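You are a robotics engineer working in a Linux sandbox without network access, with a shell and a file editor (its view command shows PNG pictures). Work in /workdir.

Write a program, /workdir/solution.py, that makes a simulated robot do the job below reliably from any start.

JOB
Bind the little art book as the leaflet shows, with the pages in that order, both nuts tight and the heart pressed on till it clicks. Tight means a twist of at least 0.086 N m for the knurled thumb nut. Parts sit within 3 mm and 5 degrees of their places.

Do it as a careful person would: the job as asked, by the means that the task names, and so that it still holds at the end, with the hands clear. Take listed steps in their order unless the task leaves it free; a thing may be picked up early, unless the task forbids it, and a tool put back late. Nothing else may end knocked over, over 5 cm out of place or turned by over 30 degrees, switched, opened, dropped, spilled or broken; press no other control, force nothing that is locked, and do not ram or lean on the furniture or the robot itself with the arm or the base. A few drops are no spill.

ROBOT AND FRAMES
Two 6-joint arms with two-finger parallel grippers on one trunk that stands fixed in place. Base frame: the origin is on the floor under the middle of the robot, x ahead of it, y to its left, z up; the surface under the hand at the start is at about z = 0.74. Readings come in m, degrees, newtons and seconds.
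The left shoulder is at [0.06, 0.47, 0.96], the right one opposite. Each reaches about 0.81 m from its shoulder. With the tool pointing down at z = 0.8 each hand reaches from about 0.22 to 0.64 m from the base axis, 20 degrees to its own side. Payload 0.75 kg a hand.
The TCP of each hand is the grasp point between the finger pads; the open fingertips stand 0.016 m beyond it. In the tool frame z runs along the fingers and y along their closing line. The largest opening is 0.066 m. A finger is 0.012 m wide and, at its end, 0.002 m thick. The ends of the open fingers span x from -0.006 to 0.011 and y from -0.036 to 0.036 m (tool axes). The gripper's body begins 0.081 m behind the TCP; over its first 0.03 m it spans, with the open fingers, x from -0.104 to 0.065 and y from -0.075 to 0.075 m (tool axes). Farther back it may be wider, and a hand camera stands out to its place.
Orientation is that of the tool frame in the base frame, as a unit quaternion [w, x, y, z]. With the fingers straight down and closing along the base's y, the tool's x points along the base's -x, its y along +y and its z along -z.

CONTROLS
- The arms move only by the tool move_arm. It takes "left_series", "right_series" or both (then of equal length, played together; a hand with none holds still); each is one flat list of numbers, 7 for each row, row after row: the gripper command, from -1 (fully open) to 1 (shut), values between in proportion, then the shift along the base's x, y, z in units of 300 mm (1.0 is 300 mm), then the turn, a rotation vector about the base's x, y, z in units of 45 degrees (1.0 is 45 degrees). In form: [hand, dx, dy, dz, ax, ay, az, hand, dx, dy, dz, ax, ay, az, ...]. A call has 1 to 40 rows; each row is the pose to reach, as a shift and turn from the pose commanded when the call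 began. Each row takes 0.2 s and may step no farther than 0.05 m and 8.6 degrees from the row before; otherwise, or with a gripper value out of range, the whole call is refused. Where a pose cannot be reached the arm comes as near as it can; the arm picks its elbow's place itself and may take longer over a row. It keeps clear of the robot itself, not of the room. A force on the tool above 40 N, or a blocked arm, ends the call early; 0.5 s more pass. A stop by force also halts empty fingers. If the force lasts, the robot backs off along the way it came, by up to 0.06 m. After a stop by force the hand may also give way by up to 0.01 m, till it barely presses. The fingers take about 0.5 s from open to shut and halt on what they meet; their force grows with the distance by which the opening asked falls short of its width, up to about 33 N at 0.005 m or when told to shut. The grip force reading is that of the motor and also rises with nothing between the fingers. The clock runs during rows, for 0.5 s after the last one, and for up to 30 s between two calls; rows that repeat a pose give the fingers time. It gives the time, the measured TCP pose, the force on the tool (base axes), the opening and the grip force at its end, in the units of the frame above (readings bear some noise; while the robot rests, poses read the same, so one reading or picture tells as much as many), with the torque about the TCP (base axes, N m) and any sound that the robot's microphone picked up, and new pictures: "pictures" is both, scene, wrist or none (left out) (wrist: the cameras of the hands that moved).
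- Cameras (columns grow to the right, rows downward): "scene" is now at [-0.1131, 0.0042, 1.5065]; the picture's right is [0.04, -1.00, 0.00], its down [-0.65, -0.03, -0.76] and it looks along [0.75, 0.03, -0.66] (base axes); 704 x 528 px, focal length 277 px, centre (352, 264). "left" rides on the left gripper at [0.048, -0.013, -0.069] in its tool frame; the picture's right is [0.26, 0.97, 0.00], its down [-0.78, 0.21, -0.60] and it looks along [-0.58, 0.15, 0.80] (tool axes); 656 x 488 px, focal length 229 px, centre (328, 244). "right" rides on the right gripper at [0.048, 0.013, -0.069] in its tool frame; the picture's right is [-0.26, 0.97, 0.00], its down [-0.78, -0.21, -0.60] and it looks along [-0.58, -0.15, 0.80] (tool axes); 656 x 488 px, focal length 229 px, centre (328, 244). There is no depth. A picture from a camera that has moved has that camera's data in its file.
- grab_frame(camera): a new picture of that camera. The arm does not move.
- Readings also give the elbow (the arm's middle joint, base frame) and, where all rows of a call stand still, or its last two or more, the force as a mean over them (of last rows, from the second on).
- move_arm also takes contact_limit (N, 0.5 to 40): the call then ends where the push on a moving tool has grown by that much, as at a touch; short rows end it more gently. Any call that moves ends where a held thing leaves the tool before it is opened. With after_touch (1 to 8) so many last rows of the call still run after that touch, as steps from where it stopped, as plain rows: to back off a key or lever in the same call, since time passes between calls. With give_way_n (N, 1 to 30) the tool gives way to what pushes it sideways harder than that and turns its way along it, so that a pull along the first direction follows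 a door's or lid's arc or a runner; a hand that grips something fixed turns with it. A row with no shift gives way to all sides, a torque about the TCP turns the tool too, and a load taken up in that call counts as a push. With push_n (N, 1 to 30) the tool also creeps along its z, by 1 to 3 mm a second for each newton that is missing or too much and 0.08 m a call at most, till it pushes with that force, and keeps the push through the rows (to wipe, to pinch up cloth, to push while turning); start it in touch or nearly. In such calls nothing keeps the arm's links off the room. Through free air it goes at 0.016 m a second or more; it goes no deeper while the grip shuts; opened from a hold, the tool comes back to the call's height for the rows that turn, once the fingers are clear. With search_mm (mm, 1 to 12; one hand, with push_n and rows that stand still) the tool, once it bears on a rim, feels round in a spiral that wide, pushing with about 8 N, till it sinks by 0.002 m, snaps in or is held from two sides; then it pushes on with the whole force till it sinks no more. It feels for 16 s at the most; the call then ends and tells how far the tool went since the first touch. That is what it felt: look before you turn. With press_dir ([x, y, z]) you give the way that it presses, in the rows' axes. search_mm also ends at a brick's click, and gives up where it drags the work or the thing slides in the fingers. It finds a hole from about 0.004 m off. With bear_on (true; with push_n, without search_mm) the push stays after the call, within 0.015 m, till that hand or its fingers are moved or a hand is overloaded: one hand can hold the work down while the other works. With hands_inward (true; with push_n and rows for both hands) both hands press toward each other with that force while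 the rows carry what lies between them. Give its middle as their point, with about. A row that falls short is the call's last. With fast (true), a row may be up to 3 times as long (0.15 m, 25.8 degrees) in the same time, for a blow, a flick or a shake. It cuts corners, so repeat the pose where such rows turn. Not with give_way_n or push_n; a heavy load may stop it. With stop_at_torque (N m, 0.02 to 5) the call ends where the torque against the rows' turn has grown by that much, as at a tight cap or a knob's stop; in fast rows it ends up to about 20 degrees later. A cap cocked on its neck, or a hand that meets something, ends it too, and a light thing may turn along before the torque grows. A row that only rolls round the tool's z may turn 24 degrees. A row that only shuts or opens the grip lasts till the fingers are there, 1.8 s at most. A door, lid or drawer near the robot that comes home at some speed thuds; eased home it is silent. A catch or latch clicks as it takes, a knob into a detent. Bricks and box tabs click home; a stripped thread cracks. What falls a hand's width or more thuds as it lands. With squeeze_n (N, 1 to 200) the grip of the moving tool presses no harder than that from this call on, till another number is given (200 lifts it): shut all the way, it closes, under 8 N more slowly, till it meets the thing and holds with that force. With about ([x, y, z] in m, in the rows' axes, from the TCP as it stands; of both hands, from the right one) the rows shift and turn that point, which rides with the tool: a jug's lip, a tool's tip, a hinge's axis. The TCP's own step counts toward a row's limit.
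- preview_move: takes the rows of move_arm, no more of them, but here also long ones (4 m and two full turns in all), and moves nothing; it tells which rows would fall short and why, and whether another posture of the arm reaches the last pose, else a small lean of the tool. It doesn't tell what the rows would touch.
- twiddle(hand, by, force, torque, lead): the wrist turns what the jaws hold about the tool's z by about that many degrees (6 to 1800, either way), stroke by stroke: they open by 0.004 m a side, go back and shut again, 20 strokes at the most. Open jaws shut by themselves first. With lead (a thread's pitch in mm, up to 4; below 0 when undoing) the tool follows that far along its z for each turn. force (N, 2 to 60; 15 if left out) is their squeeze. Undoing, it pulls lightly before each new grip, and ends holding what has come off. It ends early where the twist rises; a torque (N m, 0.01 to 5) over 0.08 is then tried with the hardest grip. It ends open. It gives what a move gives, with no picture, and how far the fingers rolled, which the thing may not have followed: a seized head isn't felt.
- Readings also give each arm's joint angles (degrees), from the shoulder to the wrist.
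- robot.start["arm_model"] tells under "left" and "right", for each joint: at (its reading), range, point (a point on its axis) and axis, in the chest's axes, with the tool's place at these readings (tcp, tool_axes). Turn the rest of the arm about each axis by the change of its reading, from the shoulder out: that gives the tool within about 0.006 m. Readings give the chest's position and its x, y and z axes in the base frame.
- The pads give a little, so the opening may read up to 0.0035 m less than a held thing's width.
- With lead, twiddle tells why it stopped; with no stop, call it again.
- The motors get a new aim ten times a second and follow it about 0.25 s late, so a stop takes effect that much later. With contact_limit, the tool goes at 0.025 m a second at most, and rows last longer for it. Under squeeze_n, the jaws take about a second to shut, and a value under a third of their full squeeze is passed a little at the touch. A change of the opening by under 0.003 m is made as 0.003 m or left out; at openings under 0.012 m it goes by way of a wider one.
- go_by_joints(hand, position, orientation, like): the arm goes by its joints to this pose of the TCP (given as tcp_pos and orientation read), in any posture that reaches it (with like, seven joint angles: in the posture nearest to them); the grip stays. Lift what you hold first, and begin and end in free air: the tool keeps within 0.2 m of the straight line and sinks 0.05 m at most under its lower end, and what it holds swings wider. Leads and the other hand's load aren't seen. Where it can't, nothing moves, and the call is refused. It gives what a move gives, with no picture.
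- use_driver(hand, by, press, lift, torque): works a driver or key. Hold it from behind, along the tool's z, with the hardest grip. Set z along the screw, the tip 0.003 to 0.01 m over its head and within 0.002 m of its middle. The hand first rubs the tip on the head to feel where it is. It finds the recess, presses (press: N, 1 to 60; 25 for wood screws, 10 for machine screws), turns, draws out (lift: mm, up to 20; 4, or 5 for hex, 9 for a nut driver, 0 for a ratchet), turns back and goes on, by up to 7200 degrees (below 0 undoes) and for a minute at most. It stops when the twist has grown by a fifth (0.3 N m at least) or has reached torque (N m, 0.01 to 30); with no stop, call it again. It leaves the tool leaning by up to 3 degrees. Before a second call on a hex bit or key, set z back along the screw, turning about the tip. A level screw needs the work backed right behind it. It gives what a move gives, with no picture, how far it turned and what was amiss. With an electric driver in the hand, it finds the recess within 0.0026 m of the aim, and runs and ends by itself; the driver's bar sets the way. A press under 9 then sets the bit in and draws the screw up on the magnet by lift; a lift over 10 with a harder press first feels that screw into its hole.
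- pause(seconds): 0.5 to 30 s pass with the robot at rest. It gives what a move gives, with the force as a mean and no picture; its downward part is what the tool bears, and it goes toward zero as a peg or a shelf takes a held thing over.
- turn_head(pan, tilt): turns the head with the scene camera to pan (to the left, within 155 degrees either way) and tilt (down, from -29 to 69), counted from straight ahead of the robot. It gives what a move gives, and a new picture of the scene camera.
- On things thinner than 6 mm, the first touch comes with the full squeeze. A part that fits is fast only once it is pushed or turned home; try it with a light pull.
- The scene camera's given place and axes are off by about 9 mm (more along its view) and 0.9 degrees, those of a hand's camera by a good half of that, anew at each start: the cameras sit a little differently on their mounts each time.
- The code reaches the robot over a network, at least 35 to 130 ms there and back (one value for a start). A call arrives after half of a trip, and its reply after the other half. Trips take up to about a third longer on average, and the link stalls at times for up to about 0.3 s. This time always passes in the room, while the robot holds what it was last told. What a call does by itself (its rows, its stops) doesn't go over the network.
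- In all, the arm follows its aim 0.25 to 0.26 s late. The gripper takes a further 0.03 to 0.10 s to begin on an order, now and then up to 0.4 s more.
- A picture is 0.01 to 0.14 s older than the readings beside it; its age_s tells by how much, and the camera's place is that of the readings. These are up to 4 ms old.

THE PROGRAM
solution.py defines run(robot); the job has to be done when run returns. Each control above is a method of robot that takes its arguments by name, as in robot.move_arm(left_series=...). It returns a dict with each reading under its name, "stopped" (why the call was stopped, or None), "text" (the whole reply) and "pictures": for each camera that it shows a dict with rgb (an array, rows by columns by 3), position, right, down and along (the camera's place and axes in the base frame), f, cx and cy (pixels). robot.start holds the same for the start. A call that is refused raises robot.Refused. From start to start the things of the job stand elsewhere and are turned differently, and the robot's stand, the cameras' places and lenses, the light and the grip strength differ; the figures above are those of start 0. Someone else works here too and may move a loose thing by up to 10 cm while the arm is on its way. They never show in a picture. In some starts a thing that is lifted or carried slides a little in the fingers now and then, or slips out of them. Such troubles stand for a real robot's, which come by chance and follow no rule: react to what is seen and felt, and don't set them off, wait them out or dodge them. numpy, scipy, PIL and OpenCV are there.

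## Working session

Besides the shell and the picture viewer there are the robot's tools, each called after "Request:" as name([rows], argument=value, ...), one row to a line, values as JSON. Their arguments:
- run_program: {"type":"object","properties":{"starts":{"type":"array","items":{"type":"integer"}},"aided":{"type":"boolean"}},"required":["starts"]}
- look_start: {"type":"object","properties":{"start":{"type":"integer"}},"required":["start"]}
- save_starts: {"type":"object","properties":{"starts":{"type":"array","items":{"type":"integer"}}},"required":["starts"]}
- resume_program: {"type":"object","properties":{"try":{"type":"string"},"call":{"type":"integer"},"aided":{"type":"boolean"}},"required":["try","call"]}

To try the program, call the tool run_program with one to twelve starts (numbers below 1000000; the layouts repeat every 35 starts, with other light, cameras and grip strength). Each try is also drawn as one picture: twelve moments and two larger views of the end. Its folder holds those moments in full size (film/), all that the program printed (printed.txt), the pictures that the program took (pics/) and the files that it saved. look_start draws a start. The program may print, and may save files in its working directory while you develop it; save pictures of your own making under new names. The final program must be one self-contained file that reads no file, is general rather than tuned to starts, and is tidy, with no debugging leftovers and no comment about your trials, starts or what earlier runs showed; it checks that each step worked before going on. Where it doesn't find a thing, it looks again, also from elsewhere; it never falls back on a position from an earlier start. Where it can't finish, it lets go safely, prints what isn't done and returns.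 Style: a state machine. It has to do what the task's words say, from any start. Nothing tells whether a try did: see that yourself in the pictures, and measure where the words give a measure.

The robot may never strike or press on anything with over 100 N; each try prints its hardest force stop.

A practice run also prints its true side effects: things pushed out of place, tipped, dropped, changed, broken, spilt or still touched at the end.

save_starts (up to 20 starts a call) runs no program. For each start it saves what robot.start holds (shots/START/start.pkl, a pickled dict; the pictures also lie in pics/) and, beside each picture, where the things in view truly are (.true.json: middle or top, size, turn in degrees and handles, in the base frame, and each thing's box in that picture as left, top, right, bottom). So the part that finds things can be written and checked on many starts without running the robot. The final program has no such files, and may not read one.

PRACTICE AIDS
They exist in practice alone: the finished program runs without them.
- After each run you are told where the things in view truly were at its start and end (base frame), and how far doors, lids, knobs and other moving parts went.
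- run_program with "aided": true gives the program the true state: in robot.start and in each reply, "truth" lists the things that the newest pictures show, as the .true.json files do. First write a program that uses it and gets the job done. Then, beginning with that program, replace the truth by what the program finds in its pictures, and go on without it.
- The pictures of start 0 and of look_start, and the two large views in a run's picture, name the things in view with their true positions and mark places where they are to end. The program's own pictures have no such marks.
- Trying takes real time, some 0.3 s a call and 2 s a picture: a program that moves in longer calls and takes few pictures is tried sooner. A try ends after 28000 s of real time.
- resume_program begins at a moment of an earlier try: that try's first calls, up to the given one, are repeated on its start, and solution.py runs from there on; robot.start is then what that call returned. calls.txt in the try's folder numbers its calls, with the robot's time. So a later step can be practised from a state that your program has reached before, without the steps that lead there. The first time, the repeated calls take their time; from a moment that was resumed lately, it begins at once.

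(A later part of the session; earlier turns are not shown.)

```bash
cd /workdir; sed -n 1,400p src/g_job.py
```

```text
# ---------------------------------------------------------------------------------------------
# The job
# ---------------------------------------------------------------------------------------------

class State(Enum):
    SURVEY = auto()
    PLAN = auto()
    LOOK = auto()
    SEARCH = auto()
    LOCATE = auto()
    DRAG = auto()
    PICK = auto()
    SET_DOWN = auto()
    THREAD = auto()
    SEAT = auto()
    SCREW = auto()
    TIGHTEN = auto()
    PRESS = auto()
    CHECK = auto()
    RECOVER = auto()
    FINISH = auto()
    DONE = auto()


RELEASE_HEIGHT = 3 * MM
PATIENCE = 90  # steps without a part being added to the book
# How far a held part may slide (mm) and swivel (degrees), along and about the tool's axes.
PLAY = {PAGE: (3, 0.25, 3, 0.6, 3, 0.6), NUT: (1.5, 0.25, 0.5, 0.05, 0.05, 0.05), HEART: (2, 0.25, 1, 0.6, 1.2, 3.5)}
# Where a nut is tried on its post (mm, along the tool's x and y); the first is surely beside the hole.
PROBES = (1, 5), (1, 0), (3.2, 0), (-1.2, 0), (0, 2), (2, -2), (2, 2), (0, -2)
# A nut runs free for about six turns and is seated after seven; it takes more where the thread catches late.
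FREE_RUN, MOST_TURNS = 2260 * DEG, 3600 * DEG
TIGHT = 0.14  # N m: the twist that is asked for, with a margin for the fingertips' friction on the cover
PROOFS = 3  # tests that a nut has to withstand, and one more for each in which it gives


class Binder(Workshop):
    """The states of the job; each does one step, checks it, and names the next state."""

    def __init__(self, robot):
        super().__init__(robot)
        self.part = self.move = self.failed = self.reason = self.trouble = self.doubted = None
        self.steps = self.setbacks = self.helps = self.record = 0
        self.slack = []  # the nuts that are on, but not known to be tight
        self.proofs = {}  # for those that resist, how many tests they have withstood
        self.twists = {nut: [] for nut in self.nuts}
        self.turned = dict.fromkeys(self.nuts, 0.0)
        self.complaints, self.clues = [], []

    def step(self, state):
        """Run one state. Whatever goes wrong in it leads to RECOVER, and too long without progress to FINISH."""
        self.steps += 1
        if len(self.seats) > self.record:
            self.record, self.steps = len(self.seats), 0
        if self.steps > PATIENCE and not self.carried or self.steps > PATIENCE + 10:
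            self.complaints.append(f"The work does not get on ({self.reason or 'no step has failed'}).")
            state = State.FINISH
        try:
            return getattr(self, "do_" + state.name.lower())()
        except Exception as setback:
            log("SETBACK", state.name, repr(setback), "" if isinstance(setback, Setback) else __import__("traceback").format_exc())  #DEV
            self.setbacks, self.reason = self.setbacks + 1, str(setback)
            self.failed = self.failed if state is State.RECOVER else state
            return State.RECOVER

    # Finding and planning

    def do_survey(self):
        self.survey()
        log("lost", [part.name for part in self.parts if part.lost])  #DEV
        return State.PLAN if self.back.lost else State.LOCATE

    def next_parts(self):
        """The parts of which one has to be moved next, and the places that it may go to."""
        step = gap(self.back.pose, self.site)
        if np.linalg.norm(step[:3]) > 10 * MM or np.linalg.norm(step[3:]) > 10 * DEG:
            return [self.back], [self.site]
        order = [*itertools.chain(*(([page], self.spacers) for page in self.pages)), [self.front], self.nuts, self.nuts,
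                 [self.heart]]
        parts = [part for part in order[len(self.seats) - 1] if part not in self.seats]
        shape, seat = parts[0].shape, self.stack_top @ shift(z=parts[0].shape.thickness)
        if shape is NUT:
            on_book = [nut for nut in parts if nut.pose[2, 3] > seat[2, 3] - 5 * MM]
            return on_book or parts, [seat @ shift(*self.free_post) @ turn("z", yaw * DEG) for yaw in range(0, 360, 15)]
        if shape is HEART:
            return parts, [self.stack_top @ HEART_SEAT]
        return parts, [seat @ level(0, 0, RELEASE_HEIGHT, k * np.pi) for k in range(shape.symmetry)]

    @property
    def free_post(self):
        seats = [self.seats[nut][0, 3] for nut in self.nuts if nut in self.seats]
        return POSTS[1] if seats and seats[0] < 0 else POSTS[0]

    def do_plan(self):
        self.setbacks = self.helps = 0
        for part in self.parts:
            if part.pose is None or part is self.top and part.lost:
                return self.miss(part)
        if self.slack:
            self.part = self.slack[0]
            return State.TIGHTEN
        if not self.loose:
            return State.FINISH
        if self.loose == [self.heart] and self.clicked:
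            return State.CHECK
        if self.site is None:
            self.site = choose_site(self)
            log("site", apply(self.site, BACK_COVER.middle) * 1000)  #DEV
        for part in (*self.nuts, self.heart) if len(self.seats) < 3 and self.steps < PATIENCE / 2 else ():
            if (planner := Planner(self, part)).awkward() and (move := planner.aside([])):
                return self.adopt(move)
        parts, places = self.next_parts()
        planners = [Planner(self, part) for part in parts if not part.lost]
        if not planners:
            return self.miss(parts[0])
        planners.sort(key=lambda planner: planner.starts[0][0] if planner.starts else np.inf)
        ways = Planner.direct, Planner.by_stop, Planner.by_drag, Planner.by_clearing, Planner.by_shifting
        for means, planner in itertools.product(ways, planners):
            if move := means(planner, places):
                return self.adopt(move)
        if self.doubted is not parts[0]:
            self.doubted = parts[0]
            return self.miss(parts[0])
        self.complaints.append(f"No hand can take the {parts[0].name} where it lies.")
        return State.FINISH

    def adopt(self, move):
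        self.move, self.part = move, move.part
        log("PLAN", self.part.name, move.arm.side, move.way.name, self.part.middle * 1000, move.target[:3, 3] * 1000, move.cost)  #DEV
        return State.LOOK

    def miss(self, part, views=()):
        """Note that a part is not where some pictures should show it, so that it is searched for."""
        self.part, self.clues, part.lost = part, list(views), True
        self.trouble = self.mat[:3, 3] if part.pose is None else part.middle
        return State.SEARCH

    def do_look(self):
        part, expected = self.part, self.part.pose
        self.take(self.move.arm)
        views = self.close_views(part.middle, expected @ self.move.hold.tool)
        pose = examine(views, part, expected)
        if pose is None:
            return self.miss(part, views)
        self.settle(part, pose)
        step = gap(expected, part.pose)
        log("  seen", step[:3] * 1000, step[3:] / DEG)  #DEV
        if np.linalg.norm(step[:3]) > 5 * MM or np.linalg.norm(step[3:]) > 10 * DEG:
            return State.PLAN
        return State.DRAG if self.move.way is Way.DRAG else State.PICK

    def do_search(self):
        """Look round the place of some trouble, ever wider while the part in work is not found."""
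        part, views, self.clues = self.part, self.clues, []
        for inner, outer in (0.0, 0.12), (0.12, 0.25), (0.25, 0.9):
            views += self.look_round(self.trouble, inner, outer)
            self.review(part, views, self.trouble, outer)
            log("  searched", outer, len(views), [part.name for part in self.parts if part.lost])  #DEV
            if part.lost:
                continue
            if self.over_post(part):
                self.mount(part)
                part.on_posts = True
            return State.SEAT if self.over_posts(part) else State.LOCATE
        self.complaints.append(f"The {part.name} cannot be found.")
        return State.FINISH

    def over_posts(self, part):
        """Whether a loose board lies with its holes at the posts."""
        return part.shape in BOARDS and part not in self.seats and distance(part.pose, self.back.pose) < 8 * MM

    def over_post(self, part):
        """Whether a loose nut stands with its hole at the free post."""
        return (part.shape is NUT and part not in self.seats and self.top is self.front
                and distance(part.pose, self.back.pose @ shift(*self.free_post)) < 3 * MM)

    def book_views(self, point):
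        tool = self.back.pose @ pointing((1 + self.arm.sign) * np.pi / 2, -20 * DEG)
        return self.close_views(point, tool)

    def do_locate(self):
        top = self.top
        if top.pose is None:
            return self.miss(top)
        self.take(self.best_arm(top.middle))
        views = self.book_views(top.middle)
        for guess in self.top_guesses():
            if (pose := examine(views, top, guess)) is not None:
                log("  located", gap(top.pose, pose)[:3] * 1000, gap(top.pose, pose)[3:] / DEG)  #DEV
                self.settle(top, pose)
                return State.PLAN
        return self.miss(top, views)

    # Moving parts

    def reach_round(self, tool, opening, depth):
        """Come down to a pose with the fingers open; the last stretch, of that depth, is straight."""
        arm = self.arm
        arm.set_opening(opening)
        self.travel(arm.drawn_in(shift(z=depth + 30 * MM) @ tool))
        if arm.home_in(shift(z=depth) @ tool, np.eye(4), 1.2 * MM, tries=4) > 2.5 * MM:
            raise Setback("the hand does not come to rest over the " + self.part.name)
        short = arm.sink(arm.tool[2, 3] - tool[2, 3])
        if distance(arm.tool, tool) > 2.5 * MM and short < 1.5 * MM:
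            arm.creep(gap(arm.tool, tool)[:3] * [1, 1, 0])
        return short

    def take_hold(self):
        part, arm, hold = self.part, self.arm, self.move.hold
        short = self.reach_round(part.pose @ hold.tool, hold.opening, hold.depth + 2 * MM)
        log("  sunk", short * 1000, gap(arm.tool, part.pose @ hold.tool)[:3] * 1000)  #DEV
        if short > min(hold.depth - 1.2 * MM, 3 * MM):
            raise Setback("the fingers do not get round the " + part.name)
        if hold.width:
            arm.ease()
            arm.squeeze(15 if part.shape in BOARDS else 30)
            log("  gripped", arm.opening * 1000, arm.reply[arm.side + "_gripper_force"])  #DEV
            if not arm.grips(hold.width):
                raise Setback("the fingers have not closed on the " + part.name)

    def do_drag(self):
        part, arm, pinched = self.part, self.arm, self.move.hold.width > 0
        self.take_hold()
        way = gap(part.pose, self.move.target)[:3] * [1, 1, 0]
        end = shift(*way) @ arm.tool
        self.settle(part, shift(*way) @ part.pose)
        if pinched:
            arm.glide(end, speed=0.04)
            arm.release()
        else:
            arm.glide(shift(*way / np.linalg.norm(way) * RAKE_GAP) @ end, end, speed=0.04)
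        arm.rise(self.clear_height())
        return State.LOCATE if part in self.seats else State.PLAN

    def do_pick(self):
        part, arm, hold = self.part, self.arm, self.move.hold
        self.take_hold()
        held = inverse(arm.tool) @ part.pose
        self.carried, self.held = part, shift(y=(inverse(hold.tool) - held)[1, 3]) @ held
        self.setbacks, part.on_posts = 0, False
        arm.rise(30 * MM)
        log("  lifted", arm.opening * 1000)  #DEV
        if not arm.grips(hold.width):
            raise Setback("the " + part.name + " has stayed behind")
        return self.delivery()

    def delivery(self):
        """The state that brings the carried part to its target."""
        if self.move.way is Way.SET_DOWN or self.part is self.back:
            return State.SET_DOWN
        return {NUT: State.SCREW, HEART: State.PRESS}.get(self.part.shape, State.THREAD)

    def in_hand(self):
        """Measure how the carried part sits in the fingers. The pads centre it between them, so it
        can only slide and swivel in their plane. Returns the picture, with the part masked."""
        part, hold, view = self.carried, self.move.hold, self.snap()
        tool = view.camera @ inverse(self.arm.camera_in_tool())
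        play = np.multiply(PLAY.get(part.shape, PLAY[PAGE]), [MM] * 3 + [DEG] * 3)
        free = play > [0.3 * MM] * 3 + [1 * DEG] * 3
        held = nudge(gap(np.eye(4), self.held @ hold.tool) * free) @ inverse(hold.tool)
        pose, count, share = fit([view], part, tool @ held, play, (20, 12, 6, 3, 2), axes=inverse(held))
        log("  in hand", count, share, gap(np.eye(4), inverse(tool) @ pose @ hold.tool) / ([MM] * 3 + [DEG] * 3))  #DEV
        seen = count >= 8 and share > (0.25 if part.shape in BOARDS else 0.4)
        if not self.arm.grips(hold.width) or not seen and part.shape is not NUT:
            raise Setback("the " + part.name + " does not show in the hand")
        self.held = inverse(tool) @ pose if seen else held
        view.hide(apply(inverse(view.camera) @ tool @ self.held, part.corners()), 3)
        return view

    @property
    def load(self):
        """The pose of the carried part."""
        return self.arm.tool @ self.held

    def lower(self, z, stride=5 * MM):
        """Lower the carried part to a height. Returns by how much it has stayed above."""
        return self.arm.sink(self.load[2, 3] - z, stride)

    def let_go(self, pose):
        arm = self.arm
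        arm.ease()
        arm.release()
        self.carried.pose, self.carried = pose, None
        arm.rise(self.clear_height())

    def clear_height(self):
        """How far the hand has to rise to be clear of what it has been working on."""
        near = self.back.pose is not None and distance(self.arm.tool, self.back.pose) < 0.1
        return np.clip(near * (self.tips[2, 3] + 35 * MM - self.arm.tool[2, 3]) if near else 0, 30 * MM, 0.1)

    def do_set_down(self):
        part, arm, target = self.part, self.arm, self.move.target
        self.travel(arm.drawn_in(shift(z=35 * MM) @ target @ inverse(self.held)))
        if part is not self.back:
            with contextlib.suppress(Setback):
                self.in_hand()
        arm.home_in(shift(z=4 * MM) @ target, self.held, 2 * MM, tries=2)
        short = self.lower(target[2, 3] - 0.5 * MM)
        overhang = part.lowest(self.load) - apply(arm.tool, hand_points(arm.opening))[:, 2].min()
        log("  set down", short * 1000, overhang * 1000)  #DEV
        if short > 4 * MM + max(0.0, overhang):
            raise Setback("something lies under the " + part.name)
        self.let_go(level(*target[:2, 3], part.lowest(target) + part.shape.thickness, yaw_of(target)))
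        if self.setbacks:
            return State.SEARCH
        return State.LOCATE if part is self.back else State.PLAN

    # Boards

    def find_posts(self, view, posts=POSTS):
        """Refine the book's place by the tips of its posts. Returns their frame, or None if one does not show."""
        spread = np.array([0.7 * MM, 0.7 * MM, 0.5 * MM, 1e-4, 1e-4, 0.8 * DEG])
        tips, _, _ = fit([view], Part("posts", Pins(posts), ()), self.tips, spread, (4, 3, 2))
        shares = [fit([view], Part("post", Pins([post]), ()), tips, spread / 100, (2,))[2] for post in posts]
        log("  posts", np.array(shares), gap(self.tips, tips)[:3] * 1000, gap(self.tips, tips)[5] / DEG)  #DEV
        if min(shares) < 0.35:
            return None
        self.place_book(tips)
        return tips

    def top_guesses(self):
        """Where the book's uppermost board may be: where it was, or turned about one of the posts."""
        angles, posts = np.array([12, -12, 24, -24, 36, -36]) * DEG, apply(self.back.pose, POSTS)
        return [self.top.pose] + [shift(*post) @ turn("z", angle) @ shift(*-post) @ self.top.pose
                                  for angle in angles for post in posts]

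    def find_book(self, views):
        """Refine the book's place by its uppermost board."""
        fits = []
        for guess in self.top_guesses():
            fits.append(fit(views, self.top, guess, ANYHOW * [1, 1, 0.5, 1, 1, 1], (12, 6, 4, 2, 2)))
            if fits[-1][2] > 0.65:
                break
        pose, count, share = max(fits, key=lambda found: found[1])
        log("  book", len(fits), count, share, gap(self.top.pose, pose)[:3] * 1000, gap(self.top.pose, pose)[3:] / DEG)  #DEV
        if count < 15 or share < 0.45:
            raise Setback("the book is not where it was")
        self.place_book(levelled(pose) @ inverse(self.seats[self.top]))

    def aim_at_posts(self, view, posts=POSTS):
        """The frame between the tips, as they show in a picture or else as the uppermost board does."""
        undisturbed = self.top is not self.front and not self.setbacks
        tips = self.find_posts(view, posts) if undisturbed else None
        if tips is None:
            self.find_book([view])
            tips = self.find_posts(view, posts)
        return self.tips if tips is None else tips

    def beside_posts(self, goal, posts=POSTS):
        """Bring the load near a goal, to where the camera sees the tips past it and past the fingers."""
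        view, relief = self.in_hand(), self.relief()
        sight = cv2.distanceTransform(np.pad(view.clear, 1), cv2.DIST_L2, 3)
        points = apply(self.tips, np.concatenate([posts, posts - [0, 0, 6 * MM]]))
        steps, options = lattice(range(-90, 91, 6), range(-78, 79, 6), (20, 35, 50)), []
        for yaw in np.arange(-30, 31, 15):
            tool = goal @ turn("z", yaw * DEG) @ inverse(self.held)
            pixels = view.pixels(apply(inverse(tool @ self.arm.camera_in_tool()), points - steps[:, None]))
            margins = map_coordinates(sight, pixels.T[::-1] + 1, order=0).min(0)
            costs = np.linalg.norm(steps, axis=1) / MM + abs(yaw) + 8 * np.maximum(0, 14 - margins)
            options += [(cost, shift(*step) @ tool) for cost, step in zip(costs, steps)]
        for cost, pose in sorted(options, key=lambda option: option[0]):
            if self.arm.spare(pose) > 5 * MM and self.room(self.arm, pose, relief) > 10 * MM:
                log("  beside", cost, gap(goal, pose @ self.held)[:3] * 1000, gap(goal, pose @ self.held)[5] / DEG)  #DEV
                return self.travel(pose)
        raise Setback("the hand cannot get near the posts")

    def facing(self, pose):
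        """The seat on top of the stack for the board in work, the way round that is nearest to a pose."""
        halves = round(wrap(yaw_of(pose) - yaw_of(self.back.pose)) / np.pi) * (self.part.shape.symmetry - 1)
        return level(0, 0, self.part.shape.thickness, halves * np.pi)

    def work_down(self, z, stride, wiggles):
        """Lower the carried board to a height; where it catches, bear on it lightly and wiggle it.
        Returns whether it has got there."""
        arm, angles = self.arm, [angle * DEG for angle in range(3, 3 + wiggles)]
        while (short := self.lower(z, stride)) > 1.5 * MM:
            while self.load[2, 3] - z > short - 1.2 * MM:
                log("  caught", short * 1000, gap(self.load, self.tips @ self.facing(self.move.target))[:3] * 1000, arm.force)  #DEV
                if not angles:
                    return False
                arm.bear_down(7)
                arm.wiggle(angles.pop(0))
        return True

    def do_thread(self):
        """Put a board over the tips, past the step where the posts widen, and down to the stack."""
        arm, over = self.arm, self.facing(self.move.target)
        self.beside_posts(self.tips @ over)
        tips = self.aim_at_posts(self.in_hand())
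        arm.home_in(shift(z=1.5 * MM) @ tips @ over, self.held, 0.6 * MM)
        start, lowest = (tips @ over)[2, 3], (self.stack_top @ over)[2, 3] + RELEASE_HEIGHT
        if not self.work_down(start - 4 * MM, 3 * MM, wiggles=1):
            raise Setback("the holes have missed the posts")
        if self.work_down(np.clip(lowest, start - 10 * MM, start - 8 * MM), 4 * MM, wiggles=3):
            self.work_down(lowest, 7 * MM, wiggles=2)
        if self.part is self.front:
            arm.wiggle(2.5 * DEG)  # It ends at the step, and may rest there on one side unfelt.
        log("  threaded", gap(self.stack_top @ over, self.load)[:3] * 1000, gap(self.stack_top @ over, self.load)[5] / DEG, arm.force)  #DEV
        self.place_book(self.load @ inverse(over))
        self.let_go(self.stack_top @ over)
```

```bash
cd /workdir; sed -n 400,740p src/g_job.py; cat dev/v1.py dev/m1.py
```

```text
        self.let_go(self.stack_top @ over)
        return State.SEAT

    def on_posts(self, views, seat):
        """Find the board in work on the posts, on its seat or caught above it; None if it is not there."""
        fits = [fit(views, self.part, shift(z=rise) @ seat, ANYHOW, (12, 8, 4, 2, 2))
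                for rise in np.arange(0, self.tips[2, 3] - seat[2, 3] + 5 * MM, 8 * MM)]
        pose, count, share = max(fits, key=lambda found: found[1])
        log("  seated", count, share, gap(seat, pose)[:3] * 1000, gap(seat, pose)[3:] / DEG)  #DEV
        there = count >= 25 and share > 0.45 and distance(pose, seat) < 8 * MM and abs(gap(seat, pose)[5]) < 8 * DEG
        return pose if there else None

    def do_seat(self):
        """Check that a board has gone all the way down the posts, and help it if it has not."""
        part, over = self.part, self.facing(self.part.pose)
        seat = self.stack_top @ over

        def down(pose):
            return (apply(pose, POSTS)[:, 2] - seat[2, 3]).max() < 2.2 * MM

        self.take(self.arm or self.best_arm(part.middle)).set_opening(FULL_OPENING)
        views = [self.snap()]
        pose = self.on_posts(views, seat)
        if pose is None or not down(pose):
            views = self.book_views(apply(seat, part.shape.middle))
            pose = self.on_posts(views, seat)
        if pose is None:
            self.helps += 1
            return self.miss(part, views) if self.helps < 3 else State.LOCATE
        if down(pose):
            self.place_book(pose @ inverse(over))
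            self.bind(part, over)
            self.find_posts(views[-1])
            return State.PLAN
        part.pose, part.lost, part.on_posts = pose, False, True
        self.helps += 1
        if self.helps > 2:
            return State.PLAN
        arm = self.touch(pose[:3, 3])
        for _ in range(2):
            arm.sink(arm.tool[2, 3] - seat[2, 3] - FINGERTIP[2] + 2 * MM)
            arm.wiggle(7 * DEG)
        arm.ease()
        arm.rise(self.clear_height())
        return State.SEAT

    def touch(self, point):
        """Bring the shut fingertips down on a point of the book. Returns the arm."""
        arm = self.take(self.best_arm(point))
        tool = turn("z", yaw_of(self.back.pose)) @ pointing((1 + arm.sign) * np.pi / 2)
        tool = shift(*point - tool[:3, :3] @ FINGERTIP) @ tool
        self.reach_round(tool, 0.0, 3 * MM)
        return arm

    # Nuts

    def cover_at_post(self):
        """Where the front cover shows round the free post, past the nut in the hand."""
        view = self.snap()
        view.hide(apply(inverse(view.camera) @ self.load, self.part.corners()), 3)
        pose, _, _ = fit([view], self.front, self.front.pose, ANYHOW, (16, 12, 6, 4, 2, 2))
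        log("  cover", *fit([view], self.front, pose, ANYHOW / 100, (2,))[1:], (apply(pose, self.free_post) - apply(self.front.pose, self.free_post)) * 1000, gap(self.front.pose, pose)[3:] / DEG)  #DEV
        return apply(pose, self.free_post)

    def feel_for_tip(self, goal):
        """Touch the post with the nut, here and there round a goal, till it sinks deeper than it
        did before, or till the book comes up with it because the thread has caught."""
        arm, axes, heights, covers = self.arm, goal @ inverse(self.held), [], []
        for x, y in PROBES:
            arm.home_in(shift(*axes[:2, :2] @ [x * MM, y * MM], 3 * MM) @ goal, self.held, 0.6 * MM, tries=3)
            self.lower(goal[2, 3] - 6 * MM, 1.5 * MM)
            drop = gap(self.load, goal)[2]
            log("  probe", x, y, axes[:3, :3].T @ gap(goal, self.load)[:3] * 1000, arm.preload * 1000, arm.force)  #DEV
            if drop > 4.2 * MM:
                raise Setback("the nut has missed the post")
            if not heights and drop < -2.8 * MM:
                self.held = shift(z=-drop) @ self.held
                raise Setback("the nut has slid in the fingers")
            if heights and drop > 1.2 * MM:
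                return
            heights.append(self.load[2, 3])
            arm.rise(8 * MM)
            covers.append(self.cover_at_post())
            if covers[-1][2] > covers[0][2] + 2.5 * MM:
                self.lower(heights[-1] - 3 * MM, 1.5 * MM)
                return
            drift = np.clip(covers[-1] - covers[-2:][0], -1.5 * MM, 1.5 * MM)
            goal = shift(*drift[:2], np.median(heights) - goal[2, 3]) @ goal
        raise Setback("the nut does not go over the post")

    def mount(self, nut):
        """Note that a nut is on the free post. Working on it may shake the other one loose."""
        self.slack, self.carried = [nut, *(other for other in self.nuts if other in self.seats)], None
        self.proofs, self.twists[nut] = {other: PROOFS - 1 for other in self.slack[1:]}, []
        self.bind(nut, shift(*self.free_post) @ shift(z=NUT.thickness + 4 * MM))

    def do_screw(self):
        """Set a nut on its post and give it its first turn."""
        part, arm, post = self.part, self.arm, self.free_post
        seat = shift(*post) @ shift(z=NUT.thickness)
        wound = arm.wound_back(self.tips @ seat @ inverse(self.held)) @ self.held
        over = seat @ turn("z", yaw_of(wound) - yaw_of(self.tips))
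        self.beside_posts(self.tips @ over, post[None])
        self.feel_for_tip(self.aim_at_posts(self.in_hand(), post[None]) @ over)
        self.mount(part)
        self.turned[part] = 0.0
        self.light_stroke()
        log("  started", gap(self.tips @ over, self.load)[:3] * 1000)  #DEV
        if "truth" in self.robot.start:  #DEV
            height, keep = self.load[2, 3], self.seats.pop(part)  #DEV
            arm.rise(8 * MM); log("  LIFTED"); self.cover_at_post(); self.lower(height, 1.5 * MM); arm.ease()  #DEV
            self.seats[part] = keep  #DEV
        arm.release()
        arm.rise(30 * MM)
        return State.PLAN

    def find_nut(self):
        """Find the nut in work on its post. Returns the point of the cover under it, or None if it has come off."""
        part = self.part
        views = self.close_views(part.middle, self.arm.wound_back(part.pose @ holds(NUT)[0].tool))
        self.find_book(views)
        pose, count, share = fit(views, part, part.pose, np.array([0.7 * MM, 0.7 * MM, 2 * MM, 1e-4, 1e-4, 1e-4]), (6, 4, 2, 2))
        log("  nut", count, share, (inverse(self.front.pose) @ pose)[:3, 3] * 1000, round(self.turned[part] / DEG))  #DEV
        if count < 12 or share < 0.4 or distance(pose, part.pose) > 2.5 * MM or min(marks_seen(views, part, pose)) < 1:
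            pose = part.pose if part.on_posts else None
        return None if pose is None else np.r_[pose[:2, 3], self.front.pose[2, 3]]

    def do_tighten(self):
        """One stroke of the wrist: light while the nut runs free, firm near its seat, a test once it resists."""
        part = self.part
        arm = self.take(self.best_arm(part.middle))
        foot = self.find_nut()
        if foot is None:
            self.slack.remove(part)
            del self.seats[part]
            return self.miss(part)
        tool = arm.wound_back(shift(*foot) @ shift(z=FINGERTIP[2] + 1.5 * MM) @ pointing(0))
        self.dev_watch()  #DEV
        if part in self.proofs:
            # Closing along the spine, with the pads centred, the fingertips cannot catch on the cover's edge.
            roll = (yaw_of(tool) - yaw_of(self.back.pose) - 110 * DEG) % np.pi
            self.grip_nut(tool @ turn("z", roll) @ shift(-FINGERTIP[0]))
            self.test_stroke()
        elif self.turned[part] + 2 * ROLL_RANGE > FREE_RUN:
            self.grip_nut(tool)
            self.firm_stroke()
        else:
            self.grip_nut(shift(z=4 * MM) @ tool)
            self.light_stroke()
        arm.release(rolls=np.linspace(0.3, 1.5, 5) * DEG)
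        arm.rise(30 * MM)
        self.dev_nut("released")  #DEV
        self.seats[part][2, 3] = self.seats[self.front][2, 3] + NUT.thickness + 4 * MM * max(0, 1 - self.turned[part] / FREE_RUN)
        if part in self.slack and self.turned[part] > MOST_TURNS:
            self.slack.remove(part)
            self.complaints.append("A nut is down, but has not been felt to be tight.")
        self.steps -= 2
        return State.PLAN if self.slack else State.LOCATE

    def grip_nut(self, tool):
        hold, self.part.on_posts = holds(NUT)[0], False
        self.reach_round(tool, hold.opening, 4 * MM)
        self.arm.squeeze(200)
        if not self.arm.grips(hold.width):
            raise Setback("the nut is not between the fingers")
        self.part.on_posts = True
        self.dev_nut("gripped")  #DEV

    def light_stroke(self):
        """Turn the nut as far as the wrist goes, following it down its thread."""
        arm, before = self.arm, self.arm.roll_left
        arm.roll(before, 12 * DEG, push_n=6, stop_at_torque=0.08)
        self.turned[self.part] += before - arm.roll_left
        arm.take_aim()

    def twist_on(self, angle):
        """Turn the gripped nut a little further. Returns the twist that it takes."""
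        arm = self.arm
        arm.roll(angle, 5 * DEG)
        self.turned[self.part] += angle
        self.dev_nut("twist", round(self.turned[self.part] / DEG), arm.twist, arm.force, arm.opening * 1000, arm.tool[:3, 3] * 1000)  #DEV
        return arm.twist

    def resisted(self, twists):
        """Whether some twists exceed, by what is asked for, the friction that was felt while the nut ran."""
        return np.mean(twists) > np.mean(sorted(self.twists[self.part])[:4]) + TIGHT

    def firm_stroke(self):
        """Press the stack together with the fingertips and turn on, till the nut resists or the pads slip round it."""
        arm, twists = self.arm, self.twists[self.part]
        arm.bear_down(22, 1.5 * MM)
        opening, first = arm.opening, len(twists)
        while arm.roll_left > 15 * DEG:
            arm.bear_down(22)
            twists.append(self.twist_on(15 * DEG))
            if len(twists) > first + 1 and self.resisted(twists[-2:]) or arm.opening < opening - 0.7 * MM:
                self.proofs[self.part] = 0
                return

    def test_stroke(self):
        """Turn on by small steps, too few for the fingertips' friction to build up, till the nut resists."""
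        arm, part = self.arm, self.part
        arm.bear_down(26, 1.5 * MM)
        arm.bear_down(26)
        twists = [self.twist_on(3 * DEG) for _ in range(6)]
        while len(twists) < 10 and not self.resisted(twists[-4:]):
            twists.append(self.twist_on(3 * DEG))
        log("  test", np.mean(twists[1:4]), np.mean(twists[-4:]), np.mean(sorted(self.twists[part])[:4]))  #DEV
        self.proofs[part] += 1 if self.resisted(twists[-4:]) else -1
        if self.proofs[part] == PROOFS:
            self.slack.remove(part)
        elif self.proofs[part] < 0:
            del self.proofs[part]

    def dev_watch(self):  #DEV
        if "truth" not in self.robot.start or self.turned[self.part] + 2 * ROLL_RANGE < FREE_RUN:  #DEV
            return  #DEV
        self.robot.turn_head(pan=150, tilt=0)  #DEV
        self.robot.grab_frame(camera=[a.side for a in self.arms if a is not self.arm][0])  #DEV
        for yaw, lean in (0, -10), (0, 10), (90, 0), (-90, 0), (40, 0), (-40, 0):  #DEV
            self.look_at(self.front.middle, yaw * DEG, lean * DEG, 0.11)  #DEV
            names = [x["name"] for x in self.robot.grab_frame(camera=self.arm.side)["truth"]]  #DEV
            if all(any(word in name for name in names) for word in ("nut", "back")):  #DEV
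                return  #DEV

    def dev_nut(self, *tag):  #DEV
        t = self.arm.reply.get("truth", [])  #DEV
        back = [x for x in t if "back" in x["name"]] or [x for x in t if "front" in x["name"]]  #DEV
        nuts = [(x["name"][-1], round((back[0]["yaw"] - x["yaw"]) % 360)) for x in t if back and "nut" in x["name"] and x["centre"][2] > 0.79]  #DEV
        log("  ", *tag, nuts, [x["name"][:1] + str(x["yaw"]) for x in back])  #DEV

    # The heart

    @property
    def clicked(self):
        return any(arm.clicked for arm in self.arms)

    def push_till_click(self, forces):
        """Push ever harder till the heart clicks, then take the hand off it."""
        arm = self.arm
        for force in forces:
            if not arm.clicked:
                arm.bear_down(force)
                log("  push", force, arm.force, arm.tool[:3, 3] * 1000)  #DEV
        arm.bear_down(0)
        arm.release()
        arm.rise(self.clear_height())

    def do_press(self):
        """Set the heart on its stud and push it home, as hard as the grip on it allows."""
        arm = self.arm
        self.travel(shift(z=35 * MM) @ self.front.pose @ HEART_SEAT @ inverse(self.held))
        self.find_book([self.in_hand()])
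        seat, arm.clicked = self.front.pose @ HEART_SEAT, False
        arm.home_in(shift(z=STUD[2] + 2 * MM) @ seat, self.held, 0.6 * MM)
        self.heart.pose, self.carried = seat, None
        arm.sink(self.load[2, 3] - seat[2, 3], 2 * MM)
        log("  heart", (inverse(seat) @ self.load)[:3, 3] * 1000, gap(seat, self.load)[3:] / DEG)  #DEV
        self.push_till_click((12, 18, 24))
        return State.CHECK

    def do_check(self):
        """See that the heart sits as it should. If it has not clicked, press on its top, or else take it off again."""
        part = self.part = self.heart
        self.take(self.arm or self.best_arm(self.front.middle))
        views = self.book_views(apply(self.front.pose, STUD))
        with contextlib.suppress(Setback):
            self.find_book(views)
        seat = self.front.pose @ HEART_SEAT
        pose, count, share = fit(views, part, seat, np.array([5 * MM, 5 * MM, 2 * MM, 0.02, 0.02, 0.2]), (12, 8, 4, 2, 2))
        log("  check", self.clicked, count, share, (inverse(seat) @ pose)[:3, 3] * 1000, gap(seat, pose)[3:] / DEG)  #DEV
        if count < 15 or share < 0.4:
            for arm in self.arms:
                arm.clicked = False
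            return self.miss(part, views)
        part.pose, in_place = pose, distance(pose, seat) < 3 * MM
        if self.clicked:
            self.bind(part, HEART_SEAT)
            if not in_place or abs(gap(seat, pose)[5]) > 5 * DEG:
                self.complaints.append("The heart sits askew.")
        elif in_place and not self.helps:
            self.helps += 1
            self.touch(apply(pose, HEART.middle))
            self.push_till_click((15, 22, 29, 36))
            return State.CHECK
        return State.PLAN

    # Trouble and the end

    def do_recover(self):
        """With the part still in hand: try again, then put it back, then lay it down on the spot; a
        nut is put back at once, for a new grip. With an empty hand: get clear and look at what has happened."""
        if self.failed is State.SURVEY:
            return State.SURVEY
        arm, part = self.take(self.arm or self.arms[0]), self.carried
        if self.setbacks == 1 or part is None:
            self.trouble = arm.tool[:3, 3]
        if part and arm.grips(self.move.hold.width):
            if self.setbacks <= 3:
                arm.rise(self.clear_height())
                if self.setbacks == 3 or self.failed is State.SCREW:
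                    self.move = replace(self.move, target=part.pose, way=Way.SET_DOWN)
                return self.delivery()
            self.lower(TABLE_TOP + part.shape.thickness)
        if part:
            part.pose = level(*self.load[:2, 3], MAT_TOP + part.shape.thickness, yaw_of(self.load))
            self.carried, part.lost, self.trouble = None, True, part.middle
        if arm.grip == 1:
            arm.release()
        arm.rise(self.clear_height())
        if self.part is None:
            return State.PLAN
        return State.SEAT if self.part.pose is not None and self.over_posts(self.part) else State.SEARCH

    def do_finish(self):
            if self.carried:
                self.lower(TABLE_TOP + self.carried.shape.thickness)
                self.let_go(self.load)
            if self.arm:
                self.take(self.arm)
                self.park()
        left = [part.name for part in self.loose] + ["tightening of a nut"] * bool(self.slack)
        print(*self.complaints, "Not done: " + ", ".join(left) + "." if left else "The book is bound.")
        return State.DONE


def run(robot):
    binder, state = Binder(robot), State.SURVEY
    while state is not State.DONE:
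        state = binder.step(state)
from m1 import *
from drive import checkpoint
import book; book.log=lambda *a: print(*[np.round(x, 2) if isinstance(x, (np.ndarray, float, np.floating)) else x for x in a])
def at(run,call,state=None):
    """job at a checkpoint with a Player that goes on from there"""
    import glob; run=glob.glob(f'/workdir/runs/{run}*')[0].split('/')[-1]
    P=Player(f'/workdir/runs/{run}'); cks=pickle.load(open(f'/workdir/runs/{run}/ck.pkl','rb')); base=cks[-1][0]-len(P.log)+1
    base=int(open(f'/workdir/runs/{run}/base').read()) if os.path.exists(f'/workdir/runs/{run}/base') else 0
    P.i=call-base; P.base=base; job,st=checkpoint(run,call,P,state); return job,st,P
def views(job,P,a,b):
    arms={x.side:x for x in job.arms}; V={}
    for i,(n,kw,r) in enumerate(P.log):
        if 'left_grip_width' in r and i+P.base<=b:
            for x in job.arms: x.opening=r[x.side+'_grip_width']
        if a<=i+P.base<=b and n=='grab_frame' and kw['camera']!='scene': V[i+P.base]=View(P.get(i)['pictures'][kw['camera']],arms[kw['camera']])
    return V
def truth(P,i,*names): return [t for t in P.log[i-P.base][2].get('truth',[]) if any(n in t['name'] for n in names)]
import os
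import sys; sys.path.insert(0,'/workdir/dev')
from book import *
from harness import Player
import pickle
np.set_printoptions(linewidth=200,suppress=True,precision=2)
def load(d):
    P=Player(d); c=pickle.load(open(d+'/cal.pkl','rb')); arms={k:Arm(P,k) for k in('left','right')}; head=Head()
    for b,f,g in zip((head,*arms.values()),c['flaws'],c['grey']): b.flaws=f; b.grey=g
    V={i:View(P.get(i)['pictures'][kw['camera']],arms[kw['camera']]) for i,(n,kw,r) in enumerate(P.log) if n=='grab_frame'}
    return P,arms,V,c['n']
def crop(v,X,R,size=260,lines=()):
    cam=inverse(v.camera); u=v.pixels(apply(cam,X)); r=229*R/apply(cam,X)[2]; k=size/2/r
    M=np.array([[k,0,size/2-k*u[0]],[0,k,size/2-k*u[1]]]); im=cv2.warpAffine(v.rgb,M,(size,size),flags=cv2.INTER_CUBIC)
    for L in lines:
        p=(v.pixels(apply(cam,L))-u)*k+size/2
        for q in p: cv2.circle(im,tuple(np.round(q).astype(int)),1,(0,255,255),-1)
    return im
def sheet(ims,cols,f='/tmp/m.png'):
    ims=list(ims); ims+=[ims[0]*0]*(-len(ims)%cols); cv2.imwrite(f,np.vstack([np.hstack(ims[i:i+cols]) for i in range(0,len(ims),cols)])[...,::-1])
if __name__=='__main__':
    P,arms,V,n=load('runs/013_start14'); C=[v for i,v in V.items() if i>=n]; print(len(C),[a.flaws.round(3) for a in arms.values()])
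    for k,v in enumerate(C): cv2.imwrite(f'/tmp/c{k:02d}.png',v.rgb[...,::-1])
```

```bash
cd /workdir; cat src/c_vision.py
```

```text
# ---------------------------------------------------------------------------------------------
# Seeing
# ---------------------------------------------------------------------------------------------

# Two convex pieces of a finger in the tool's frame (mm), y counted outward from its pad.
FINGER_PIECES = (
    [[-3, 0, 16.3], [9.8, 0, 16.3], [8.2, 6, 11.2], [-23, 6, -54.5], [5.5, 4, -34.5], [24, 28, -53.5], [-35, 24, -71]],
    [[-11, 5.5, 0], [27, 20, -48], [28.5, 26, -47.5], [29, 8, -50.5], [26.5, 26, -54], [-9, 6, -66], [18, 27, -68.5],
     [-12, 5, -80], [-38, 40, -98.5]])


def likeness(colours, names):
    """For colours relative to the mat: the odds that they show one of these entries of the palette."""

    def traits(rgb):
        red, green, blue = np.moveaxis(np.log(np.asarray(rgb, np.float32) + 0.15), -1, 0)
        return red - green, blue - green, (red + green + blue) / 3

    seen, odds = traits(colours), {}
    for entry, (*rgb, spread) in PALETTE.items():
        misses = [(a - b) / s for a, b, s in zip(seen, traits(rgb), (0.12, 0.12, spread))]
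        odds[entry] = (1 + sum(miss**2 for miss in misses) / 6) ** -4
    return sum(odds[entry] for entry in odds if entry.split()[-1] in names) / (sum(odds.values()) + 0.002)


def presence(colours, names):
    """A measure that rises by about 1 at the edge of a part with these colours. White and dark
    parts differ from the mat in brightness alone; theirs works in light and shade alike. A shiny
    part has no colour of its own: it differs from what lies at the outer end of each row."""
    if not names:
        shades = np.log(np.maximum(colours, 0) + 0.15)
        return np.tanh(np.linalg.norm(shades - shades[:, -8:].mean(1, keepdims=True), axis=-1) / 0.8)
    if names not in GREYS:
        return likeness(colours, names)
    if names == ("white",):
        return np.log(np.clip(colours.min(-1), 0.55, 2.5)) / 0.9
    greyness = np.clip(1.6 - 5 * np.ptp(colours, axis=-1) / (colours.max(-1) + 0.15), 0, 1)
    return greyness * np.log(1.15 / np.clip(colours.max(-1), 0.3, 1.15)) / 0.45 - 0.3


# How far off a guess at a pose may be, along and about the part's axes.
AT_REST = np.array([15 * MM, 15 * MM, 0.3 * MM, 0.002, 0.002, 0.2])
ANYHOW = np.array([10 * MM, 10 * MM, 4 * MM, 0.06, 0.06, 0.2])


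class Head:
    """The scene camera; its flaws are a shift and a turn."""

    spread = np.r_[[30 * MM] * 3, [3 * DEG] * 3]

    def __init__(self):
        self.flaws = np.zeros(6)

    @staticmethod
    def camera_at(given, flaws):
        return moved(given, flaws)


class View:
    """A picture, with the head or arm that took it."""

    def __init__(self, picture, bearer):
        self.bearer, self.rgb = bearer, np.ascontiguousarray(picture["rgb"], np.uint8)
        self.focal, self.centre = picture["f"], np.array([picture["cx"], picture["cy"]]) - 0.5
        self.stance = camera_given(picture)
        if isinstance(bearer, Arm):
            self.stance, self.opening = bearer.ideal_joints(self.stance @ inverse(bearer.mount)), bearer.opening
        self.mask_fingers()

    def mask_fingers(self):
        self.clear = np.ones(self.rgb.shape[:2], np.uint8)
        if isinstance(self.bearer, Arm):
            mount = inverse(self.bearer.camera_in_tool())
            for piece, side in itertools.product(FINGER_PIECES, (1, -1)):
                self.hide(apply(mount, (np.array(piece) * MM + [0, self.opening / 2, 0]) * [1, side, 1]), 5)

    @property
    def camera(self):
        return self.bearer.camera_at(self.stance, self.bearer.flaws)

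    def pixels(self, points):
        """Project points that are given in the camera's frame."""
        return self.focal * points[..., :2] / np.maximum(points[..., 2:], 4 * MM) + self.centre

    def hide(self, corners, margin):
        """Mask a convex body, given by its corners in the camera's frame."""
        hull = cv2.convexHull(np.round(self.pixels(corners)).astype(np.int32))
        cv2.fillConvexPoly(self.clear, hull, 0)
        cv2.polylines(self.clear, [hull], True, 0, 2 * margin)

    def shows(self, points):
        """The share of some points in the room that are in clear sight."""
        seen = apply(inverse(self.camera), points)
        grid = np.clip(self.pixels(seen), -99, 9999).astype(np.float32)[None]
        return np.mean(cv2.remap(self.clear, grid, None, cv2.INTER_NEAREST)[0] * (seen[:, 2] > 20 * MM))

    def sample(self, pixels):
        """Colours relative to the mat at a grid of pixels, and whether these are in clear sight."""
        grid = np.clip(pixels, -99, 9999).astype(np.float32)
        colours = cv2.remap(self.rgb, grid, None, cv2.INTER_CUBIC, borderMode=cv2.BORDER_REPLICATE)
        return colours / self.bearer.grey, cv2.remap(self.clear, grid, None, cv2.INTER_NEAREST) > 0


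def mat_grey(views):
    """The colour of the mat in the pictures of one camera: the commonest grey on the table."""
    grid = np.stack(np.meshgrid(np.arange(0.3, 0.66, 0.004), np.arange(-0.3, 0.55, 0.004), MAT_TOP), -1)[:, :, 0]
    greys = []
    for view in views:
        view.bearer.grey = np.ones(3, np.float32)
        colours, clear = view.sample(view.pixels(apply(inverse(view.camera), grid)))
        top = colours.max(-1)
        greys.append(colours[clear & (top - colours.min(-1) < 0.22 * top) & (top > 65) & (top < 165)])
    return np.median(np.concatenate(greys), axis=0)


@dataclass
class Edges:
    """Points of a part, and for each a line in a picture on which it has been seen."""
    view: View
    points: np.ndarray
    pixels: np.ndarray
    normals: np.ndarray
    weights: np.ndarray
    expected: int

    def misses(self, seen):
        """The weighted misses in pixels, for the part at that pose in the camera's frame."""
        return ((self.view.pixels(apply(seen, self.points)) - self.pixels) * self.normals).sum(1) * self.weights


def find_edges(view, part, pose, reach):
    """Search for a part's outline within reach pixels of where that pose puts it."""
    seen = inverse(view.camera) @ pose
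    outline, tangents, depth = part.shape.contour(inverse(seen)[:3, 3])
    points = apply(seen, outline)
    pixels = view.pixels(points)
    along = view.pixels(apply(seen, outline + 0.1 * MM * tangents)) - pixels
    normals = np.c_[-along[:, 1], along[:, 0]] / (np.linalg.norm(along, axis=1, keepdims=True) + 1e-9)
    blur = max(1.2, reach / 5)
    step = blur / 3
    offsets = step * np.arange(-int(reach / step) - 7, int(reach / step) + 8)
    colours, clear = view.sample(pixels[:, None] + offsets[:, None] * normals[:, None])
    leaving = -7.5 * gaussian_filter1d(presence(colours, part.colours), 3, axis=1, order=1)
    contrast = np.linalg.norm(gaussian_filter1d(colours, 1.2, axis=1, order=1), axis=2)
    clear = cv2.erode(clear.astype(np.uint8), np.ones((1, 9), np.uint8))
    score = np.maximum(leaving, 0) * contrast * clear
    rows, best = np.arange(len(points)), 7 + (score * np.exp(-(offsets / reach) ** 2 / 2))[:, 7:-7].argmax(1)
    before, peak, after = (score[rows, best + k] for k in (-1, 0, 1))
    found = (leaving[rows, best] > 0.35) & (np.minimum(before, after) > 0) & (peak > np.maximum(before, after))
    offset = offsets[best] + step * (after - before) / np.maximum(2 * (2 * peak - before - after), 1e-9)
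    # Where a side face shows beside the top face, the edge is less sure.
    flank = ((view.pixels(points - depth * seen[:3, 2]) - pixels) * normals).sum(1)
    weights = 1 / np.hypot(blur / 4, 0.6 * np.maximum(flank, 0))
    in_sight = (clear[:, len(offsets) // 2] > 0) & (points[:, 2] > 20 * MM)
    found &= points[:, 2] > 20 * MM
    return Edges(view, outline[found], (pixels + offset[:, None] * normals)[found], normals[found],
                 weights[found], in_sight.sum())


def adjust(misses, start, spread, rounds):
    """Robust least squares; spread tells how far the values may be from zero."""
    values = np.array(start, float)
    for _ in range(rounds):
        miss = misses(values)
        slopes = np.array([misses(values + 1e-5 * unit) - miss for unit in np.eye(len(values))]).T / 1e-5
        step = np.zeros(len(values))
        for scale in (4.0, 2.0, 2.0):
            trust = 1 / (1 + ((miss + slopes @ step) / scale) ** 2)
            covariance = np.linalg.inv((slopes.T * trust) @ slopes + np.diag(np.asarray(spread) ** -2.0))
            step = -covariance @ (slopes.T @ (trust * miss) + values / np.square(spread))
        values += step
    return values


def slid(pose, step):
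    """A pose after a shift (step[:2]) and a turn (step[2]) in its own plane."""
    return pose @ level(step[0], step[1], 0, step[2])


def calibrate(views, parts, reaches):
    """Fit the flaws of the arms and cameras, and the poses of parts at rest, to all the pictures."""
    bearers = list(dict.fromkeys(view.bearer for view in views))
    cuts = np.cumsum([len(bearer.flaws) for bearer in bearers])
    spread = np.concatenate([bearer.spread for bearer in bearers] + [[20 * MM, 20 * MM, 0.2]] * len(parts))
    for reach in reaches:
        found = {view: [(k, edges) for k, part in enumerate(parts)
                        for edges in [find_edges(view, part, part.pose, reach)] if len(edges.points) > 8]
                 for view in views}
        cameras = {}

        def unpack(values):
            *flaws, steps = np.split(values, cuts)
            return dict(zip(bearers, flaws)), [slid(p.pose, step) for p, step in zip(parts, steps.reshape(-1, 3))]

        def misses(values):
            flaws, poses = unpack(values)
            result = []
            for view, sightings in found.items():
                key = view, flaws[view.bearer].tobytes()
                if key not in cameras:
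                    cameras[key] = inverse(view.bearer.camera_at(view.stance, flaws[view.bearer]))
                result += [edges.misses(cameras[key] @ poses[k]) for k, edges in sightings]
            return np.concatenate(result)

        start = np.concatenate([bearer.flaws for bearer in bearers] + [np.zeros(3 * len(parts))])
        values = adjust(misses, start, spread, rounds=1)
        flaws, poses = unpack(values)
        for bearer in bearers:
            bearer.flaws = flaws[bearer]
        for part, pose in zip(parts, poses):
            part.pose = pose
        for view in views:
            view.mask_fingers()


class Plan:
    """A level patch of the table seen from straight above, pieced together from several views."""

    def __init__(self, views, low, high, z, cell):
        self.low, self.z, self.cell = np.array(low[:2]), z, cell
        xs, ys = (np.arange(a, b, cell) for a, b in zip(low[:2], high[:2]))
        self.grid = np.stack(np.meshgrid(xs, ys, z), -1)[:, :, 0]
        total, weight = np.zeros(self.grid.shape, np.float32), np.zeros(self.grid.shape[:2], np.float32)
        for view in views:
            camera = view.camera
            points = apply(inverse(camera), self.grid)
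            colours, clear = view.sample(view.pixels(points))
            distances = np.linalg.norm(points, axis=2)
            share = clear * (points[..., 2] > 20 * MM) * ((camera[2, 3] - z) / distances**2 / 5) ** 4
            total, weight = total + colours * share[..., None], weight + share
        self.known = weight > 1e-5
        self.colours = (total / np.maximum(weight, 1e-9)[..., None]).astype(np.float32)

    def stamp(self, shape, yaw, radius):
        """The top face of a shape, turned by yaw about its middle, as a picture."""
        picture = np.zeros((2 * radius + 1, 2 * radius + 1), np.uint8)
        outlines = [((outline - shape.middle[:2]) @ turn("z", yaw)[:2, :2].T / self.cell + radius) * 16
                    for outline in shape.outlines]
        return cv2.fillPoly(picture, [np.round(outline).astype(np.int32) for outline in outlines], 1, shift=4)

    def within(self, shape, pose, margin):
        """The cells that lie in the box round a shape."""
        local = apply(inverse(pose), self.grid) - shape.middle
        return (abs(local[..., :2]) < shape.size / 2 + margin).all(-1)

    def spot(self, part, count, taken, measure):
        """The best places for a part, outside the cells that are taken: where a measure of its
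        colour is high inside its outline and low round it."""
        shape, known = part.shape, (self.known & ~taken).astype(np.float32)
        like = measure(self.colours, part.colours).astype(np.float32) * known
        band = max(2, round(5 * MM / self.cell))
        radius = int(np.linalg.norm(shape.size) / 2 / self.cell) + band + 1
        disc = cv2.getStructuringElement(cv2.MORPH_ELLIPSE, (2 * band + 1,) * 2)
        best, best_yaw = np.full(like.shape, -1.0), np.zeros(like.shape)
        for yaw in np.arange(0, 2 * np.pi / shape.symmetry, max(6 * DEG, 3 / radius)):
            face = self.stamp(shape, yaw, radius)
            means, sight = [], 1.0
            for zone, enough in (face - cv2.erode(face, disc, iterations=2), 0.75), (cv2.dilate(face, disc) - face, 0.5):
                kernel = (zone / zone.sum()).astype(np.float32)
                alike, seen = (cv2.filter2D(a, -1, kernel, borderType=cv2.BORDER_CONSTANT) for a in (like, known))
                means.append(alike / np.maximum(seen, 0.05))
                sight = sight * np.minimum(seen / enough, 1) ** 2
            score = (means[0] - means[1]) * sight
            best, best_yaw = np.maximum(best, score), np.where(score > best, yaw, best_yaw)
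        places = []
        for _ in range(count):
            cell = np.unravel_index(best.argmax(), best.shape)
            pose = level(*self.grid[cell], best_yaw[cell]) @ shift(*-shape.middle)
            places.append((best[cell], pose))
            best[self.within(shape, pose, 0.4 * shape.size)] = -1
        return places


def fit(views, part, guess, spread, reaches=(8, 4, 2), axes=np.eye(4)):
    """Refine a part's pose; spread tells how far off the guess may be, along and about some axes on
    the part. Also gives the number of edge points that agree, and their share of those in sight."""
    cameras, step, back = [inverse(view.camera) for view in views], np.zeros(6), inverse(axes)

    def placed(trial):
        return guess @ axes @ nudge(trial) @ back

    for reach in reaches:
        found = [find_edges(view, part, placed(step), reach) for view in views]

        def misses(trial):
            pose = placed(trial)
            return np.concatenate([edges.misses(camera @ pose) for edges, camera in zip(found, cameras)])

        step = adjust(misses, step, spread, rounds=2)
    agreeing = np.sum(abs(misses(step)) < 2.5)
    return placed(step), agreeing, agreeing / max(1, sum(edges.expected for edges in found))


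def colours_at(views, pose, points):
    """The colours at some points of a part, from all the pictures that show them."""
    samples = [view.sample(view.pixels(apply(inverse(view.camera) @ pose, points))[None]) for view in views]
    return np.concatenate([colours[clear] for colours, clear in samples])


def holes_seen(views, pose):
    """How much the fainter of a board's holes stands out from the face round it."""
    contrasts = []
    for x in -36, 36:
        hole, face = (np.log(colours_at(views, pose, ring(x, radius)) + 0.15) for radius in (1.3, 5.5))
        if len(hole) and len(face):
            contrasts.append(np.linalg.norm(hole - np.median(face, axis=0), axis=1).mean())
    return min(contrasts, default=0.0)


def marks_seen(views, part, pose):
    """How well each of a part's marks shows at that pose, as a multiple of what is needed.
    The first is the one that tells which way round it lies."""
    marks = []
    if part.shape in (PAGE, SPACER):
        as_before = 0.0 if part.pose is None else np.cos(yaw_of(pose) - yaw_of(part.pose))
        marks.append(1.5 + as_before if part.on_posts else holes_seen(views, pose) / 0.25 + 0.7 * as_before * (part.shape is PAGE))
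    for points, names, needed in MARKS[part.shape]:
        colours = colours_at(views, pose, points)
        marks.append(likeness(colours, names or part.colours).mean() / needed if len(colours) else 0.0)
    return marks


def right_way_round(views, part, pose):
    """A board's outline fits in two ways; its marks tell which is the true one."""
    turned = pose @ shift(*part.shape.middle) @ turn("z", np.pi) @ shift(*-part.shape.middle)
    two_ways = part.shape in (PAGE, FRONT_COVER, BACK_COVER) or part.on_posts
    return turned if two_ways and marks_seen(views, part, turned)[0] > marks_seen(views, part, pose)[0] else pose


def examine(views, part, guess):
    """The pose of a part that lies near a guess, or None if the pictures do not show it there."""
    middle = apply(guess, part.shape.middle)
    views = sorted((view for view in views if view.shows(middle[None])),
                   key=lambda view: np.linalg.norm(view.camera[:3, 3] - middle))[:6]
    if not views:
        return None
    free = np.array([1, 1, 1, 1, 1, 1e-3 if part.shape is NUT else 1])
    pose = right_way_round(views, part, fit(views, part, guess, AT_REST * free, (14, 8, 5))[0])
    pose, count, share = fit(views, part, pose, ANYHOW * free, (6, 4, 2, 2))
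    log("   examine", part.name, len(views), count, share, np.array(marks_seen(views, part, pose)), pose[:3, 3] * 1000, Rotation.from_matrix(pose[:3, :3]).as_euler("xyz") / DEG)  #DEV
    sure = count >= 12 and share > 0.4 and min(marks_seen(views, part, pose)) > 1
    return pose if sure and pose[2, 3] > TABLE_TOP else None
```

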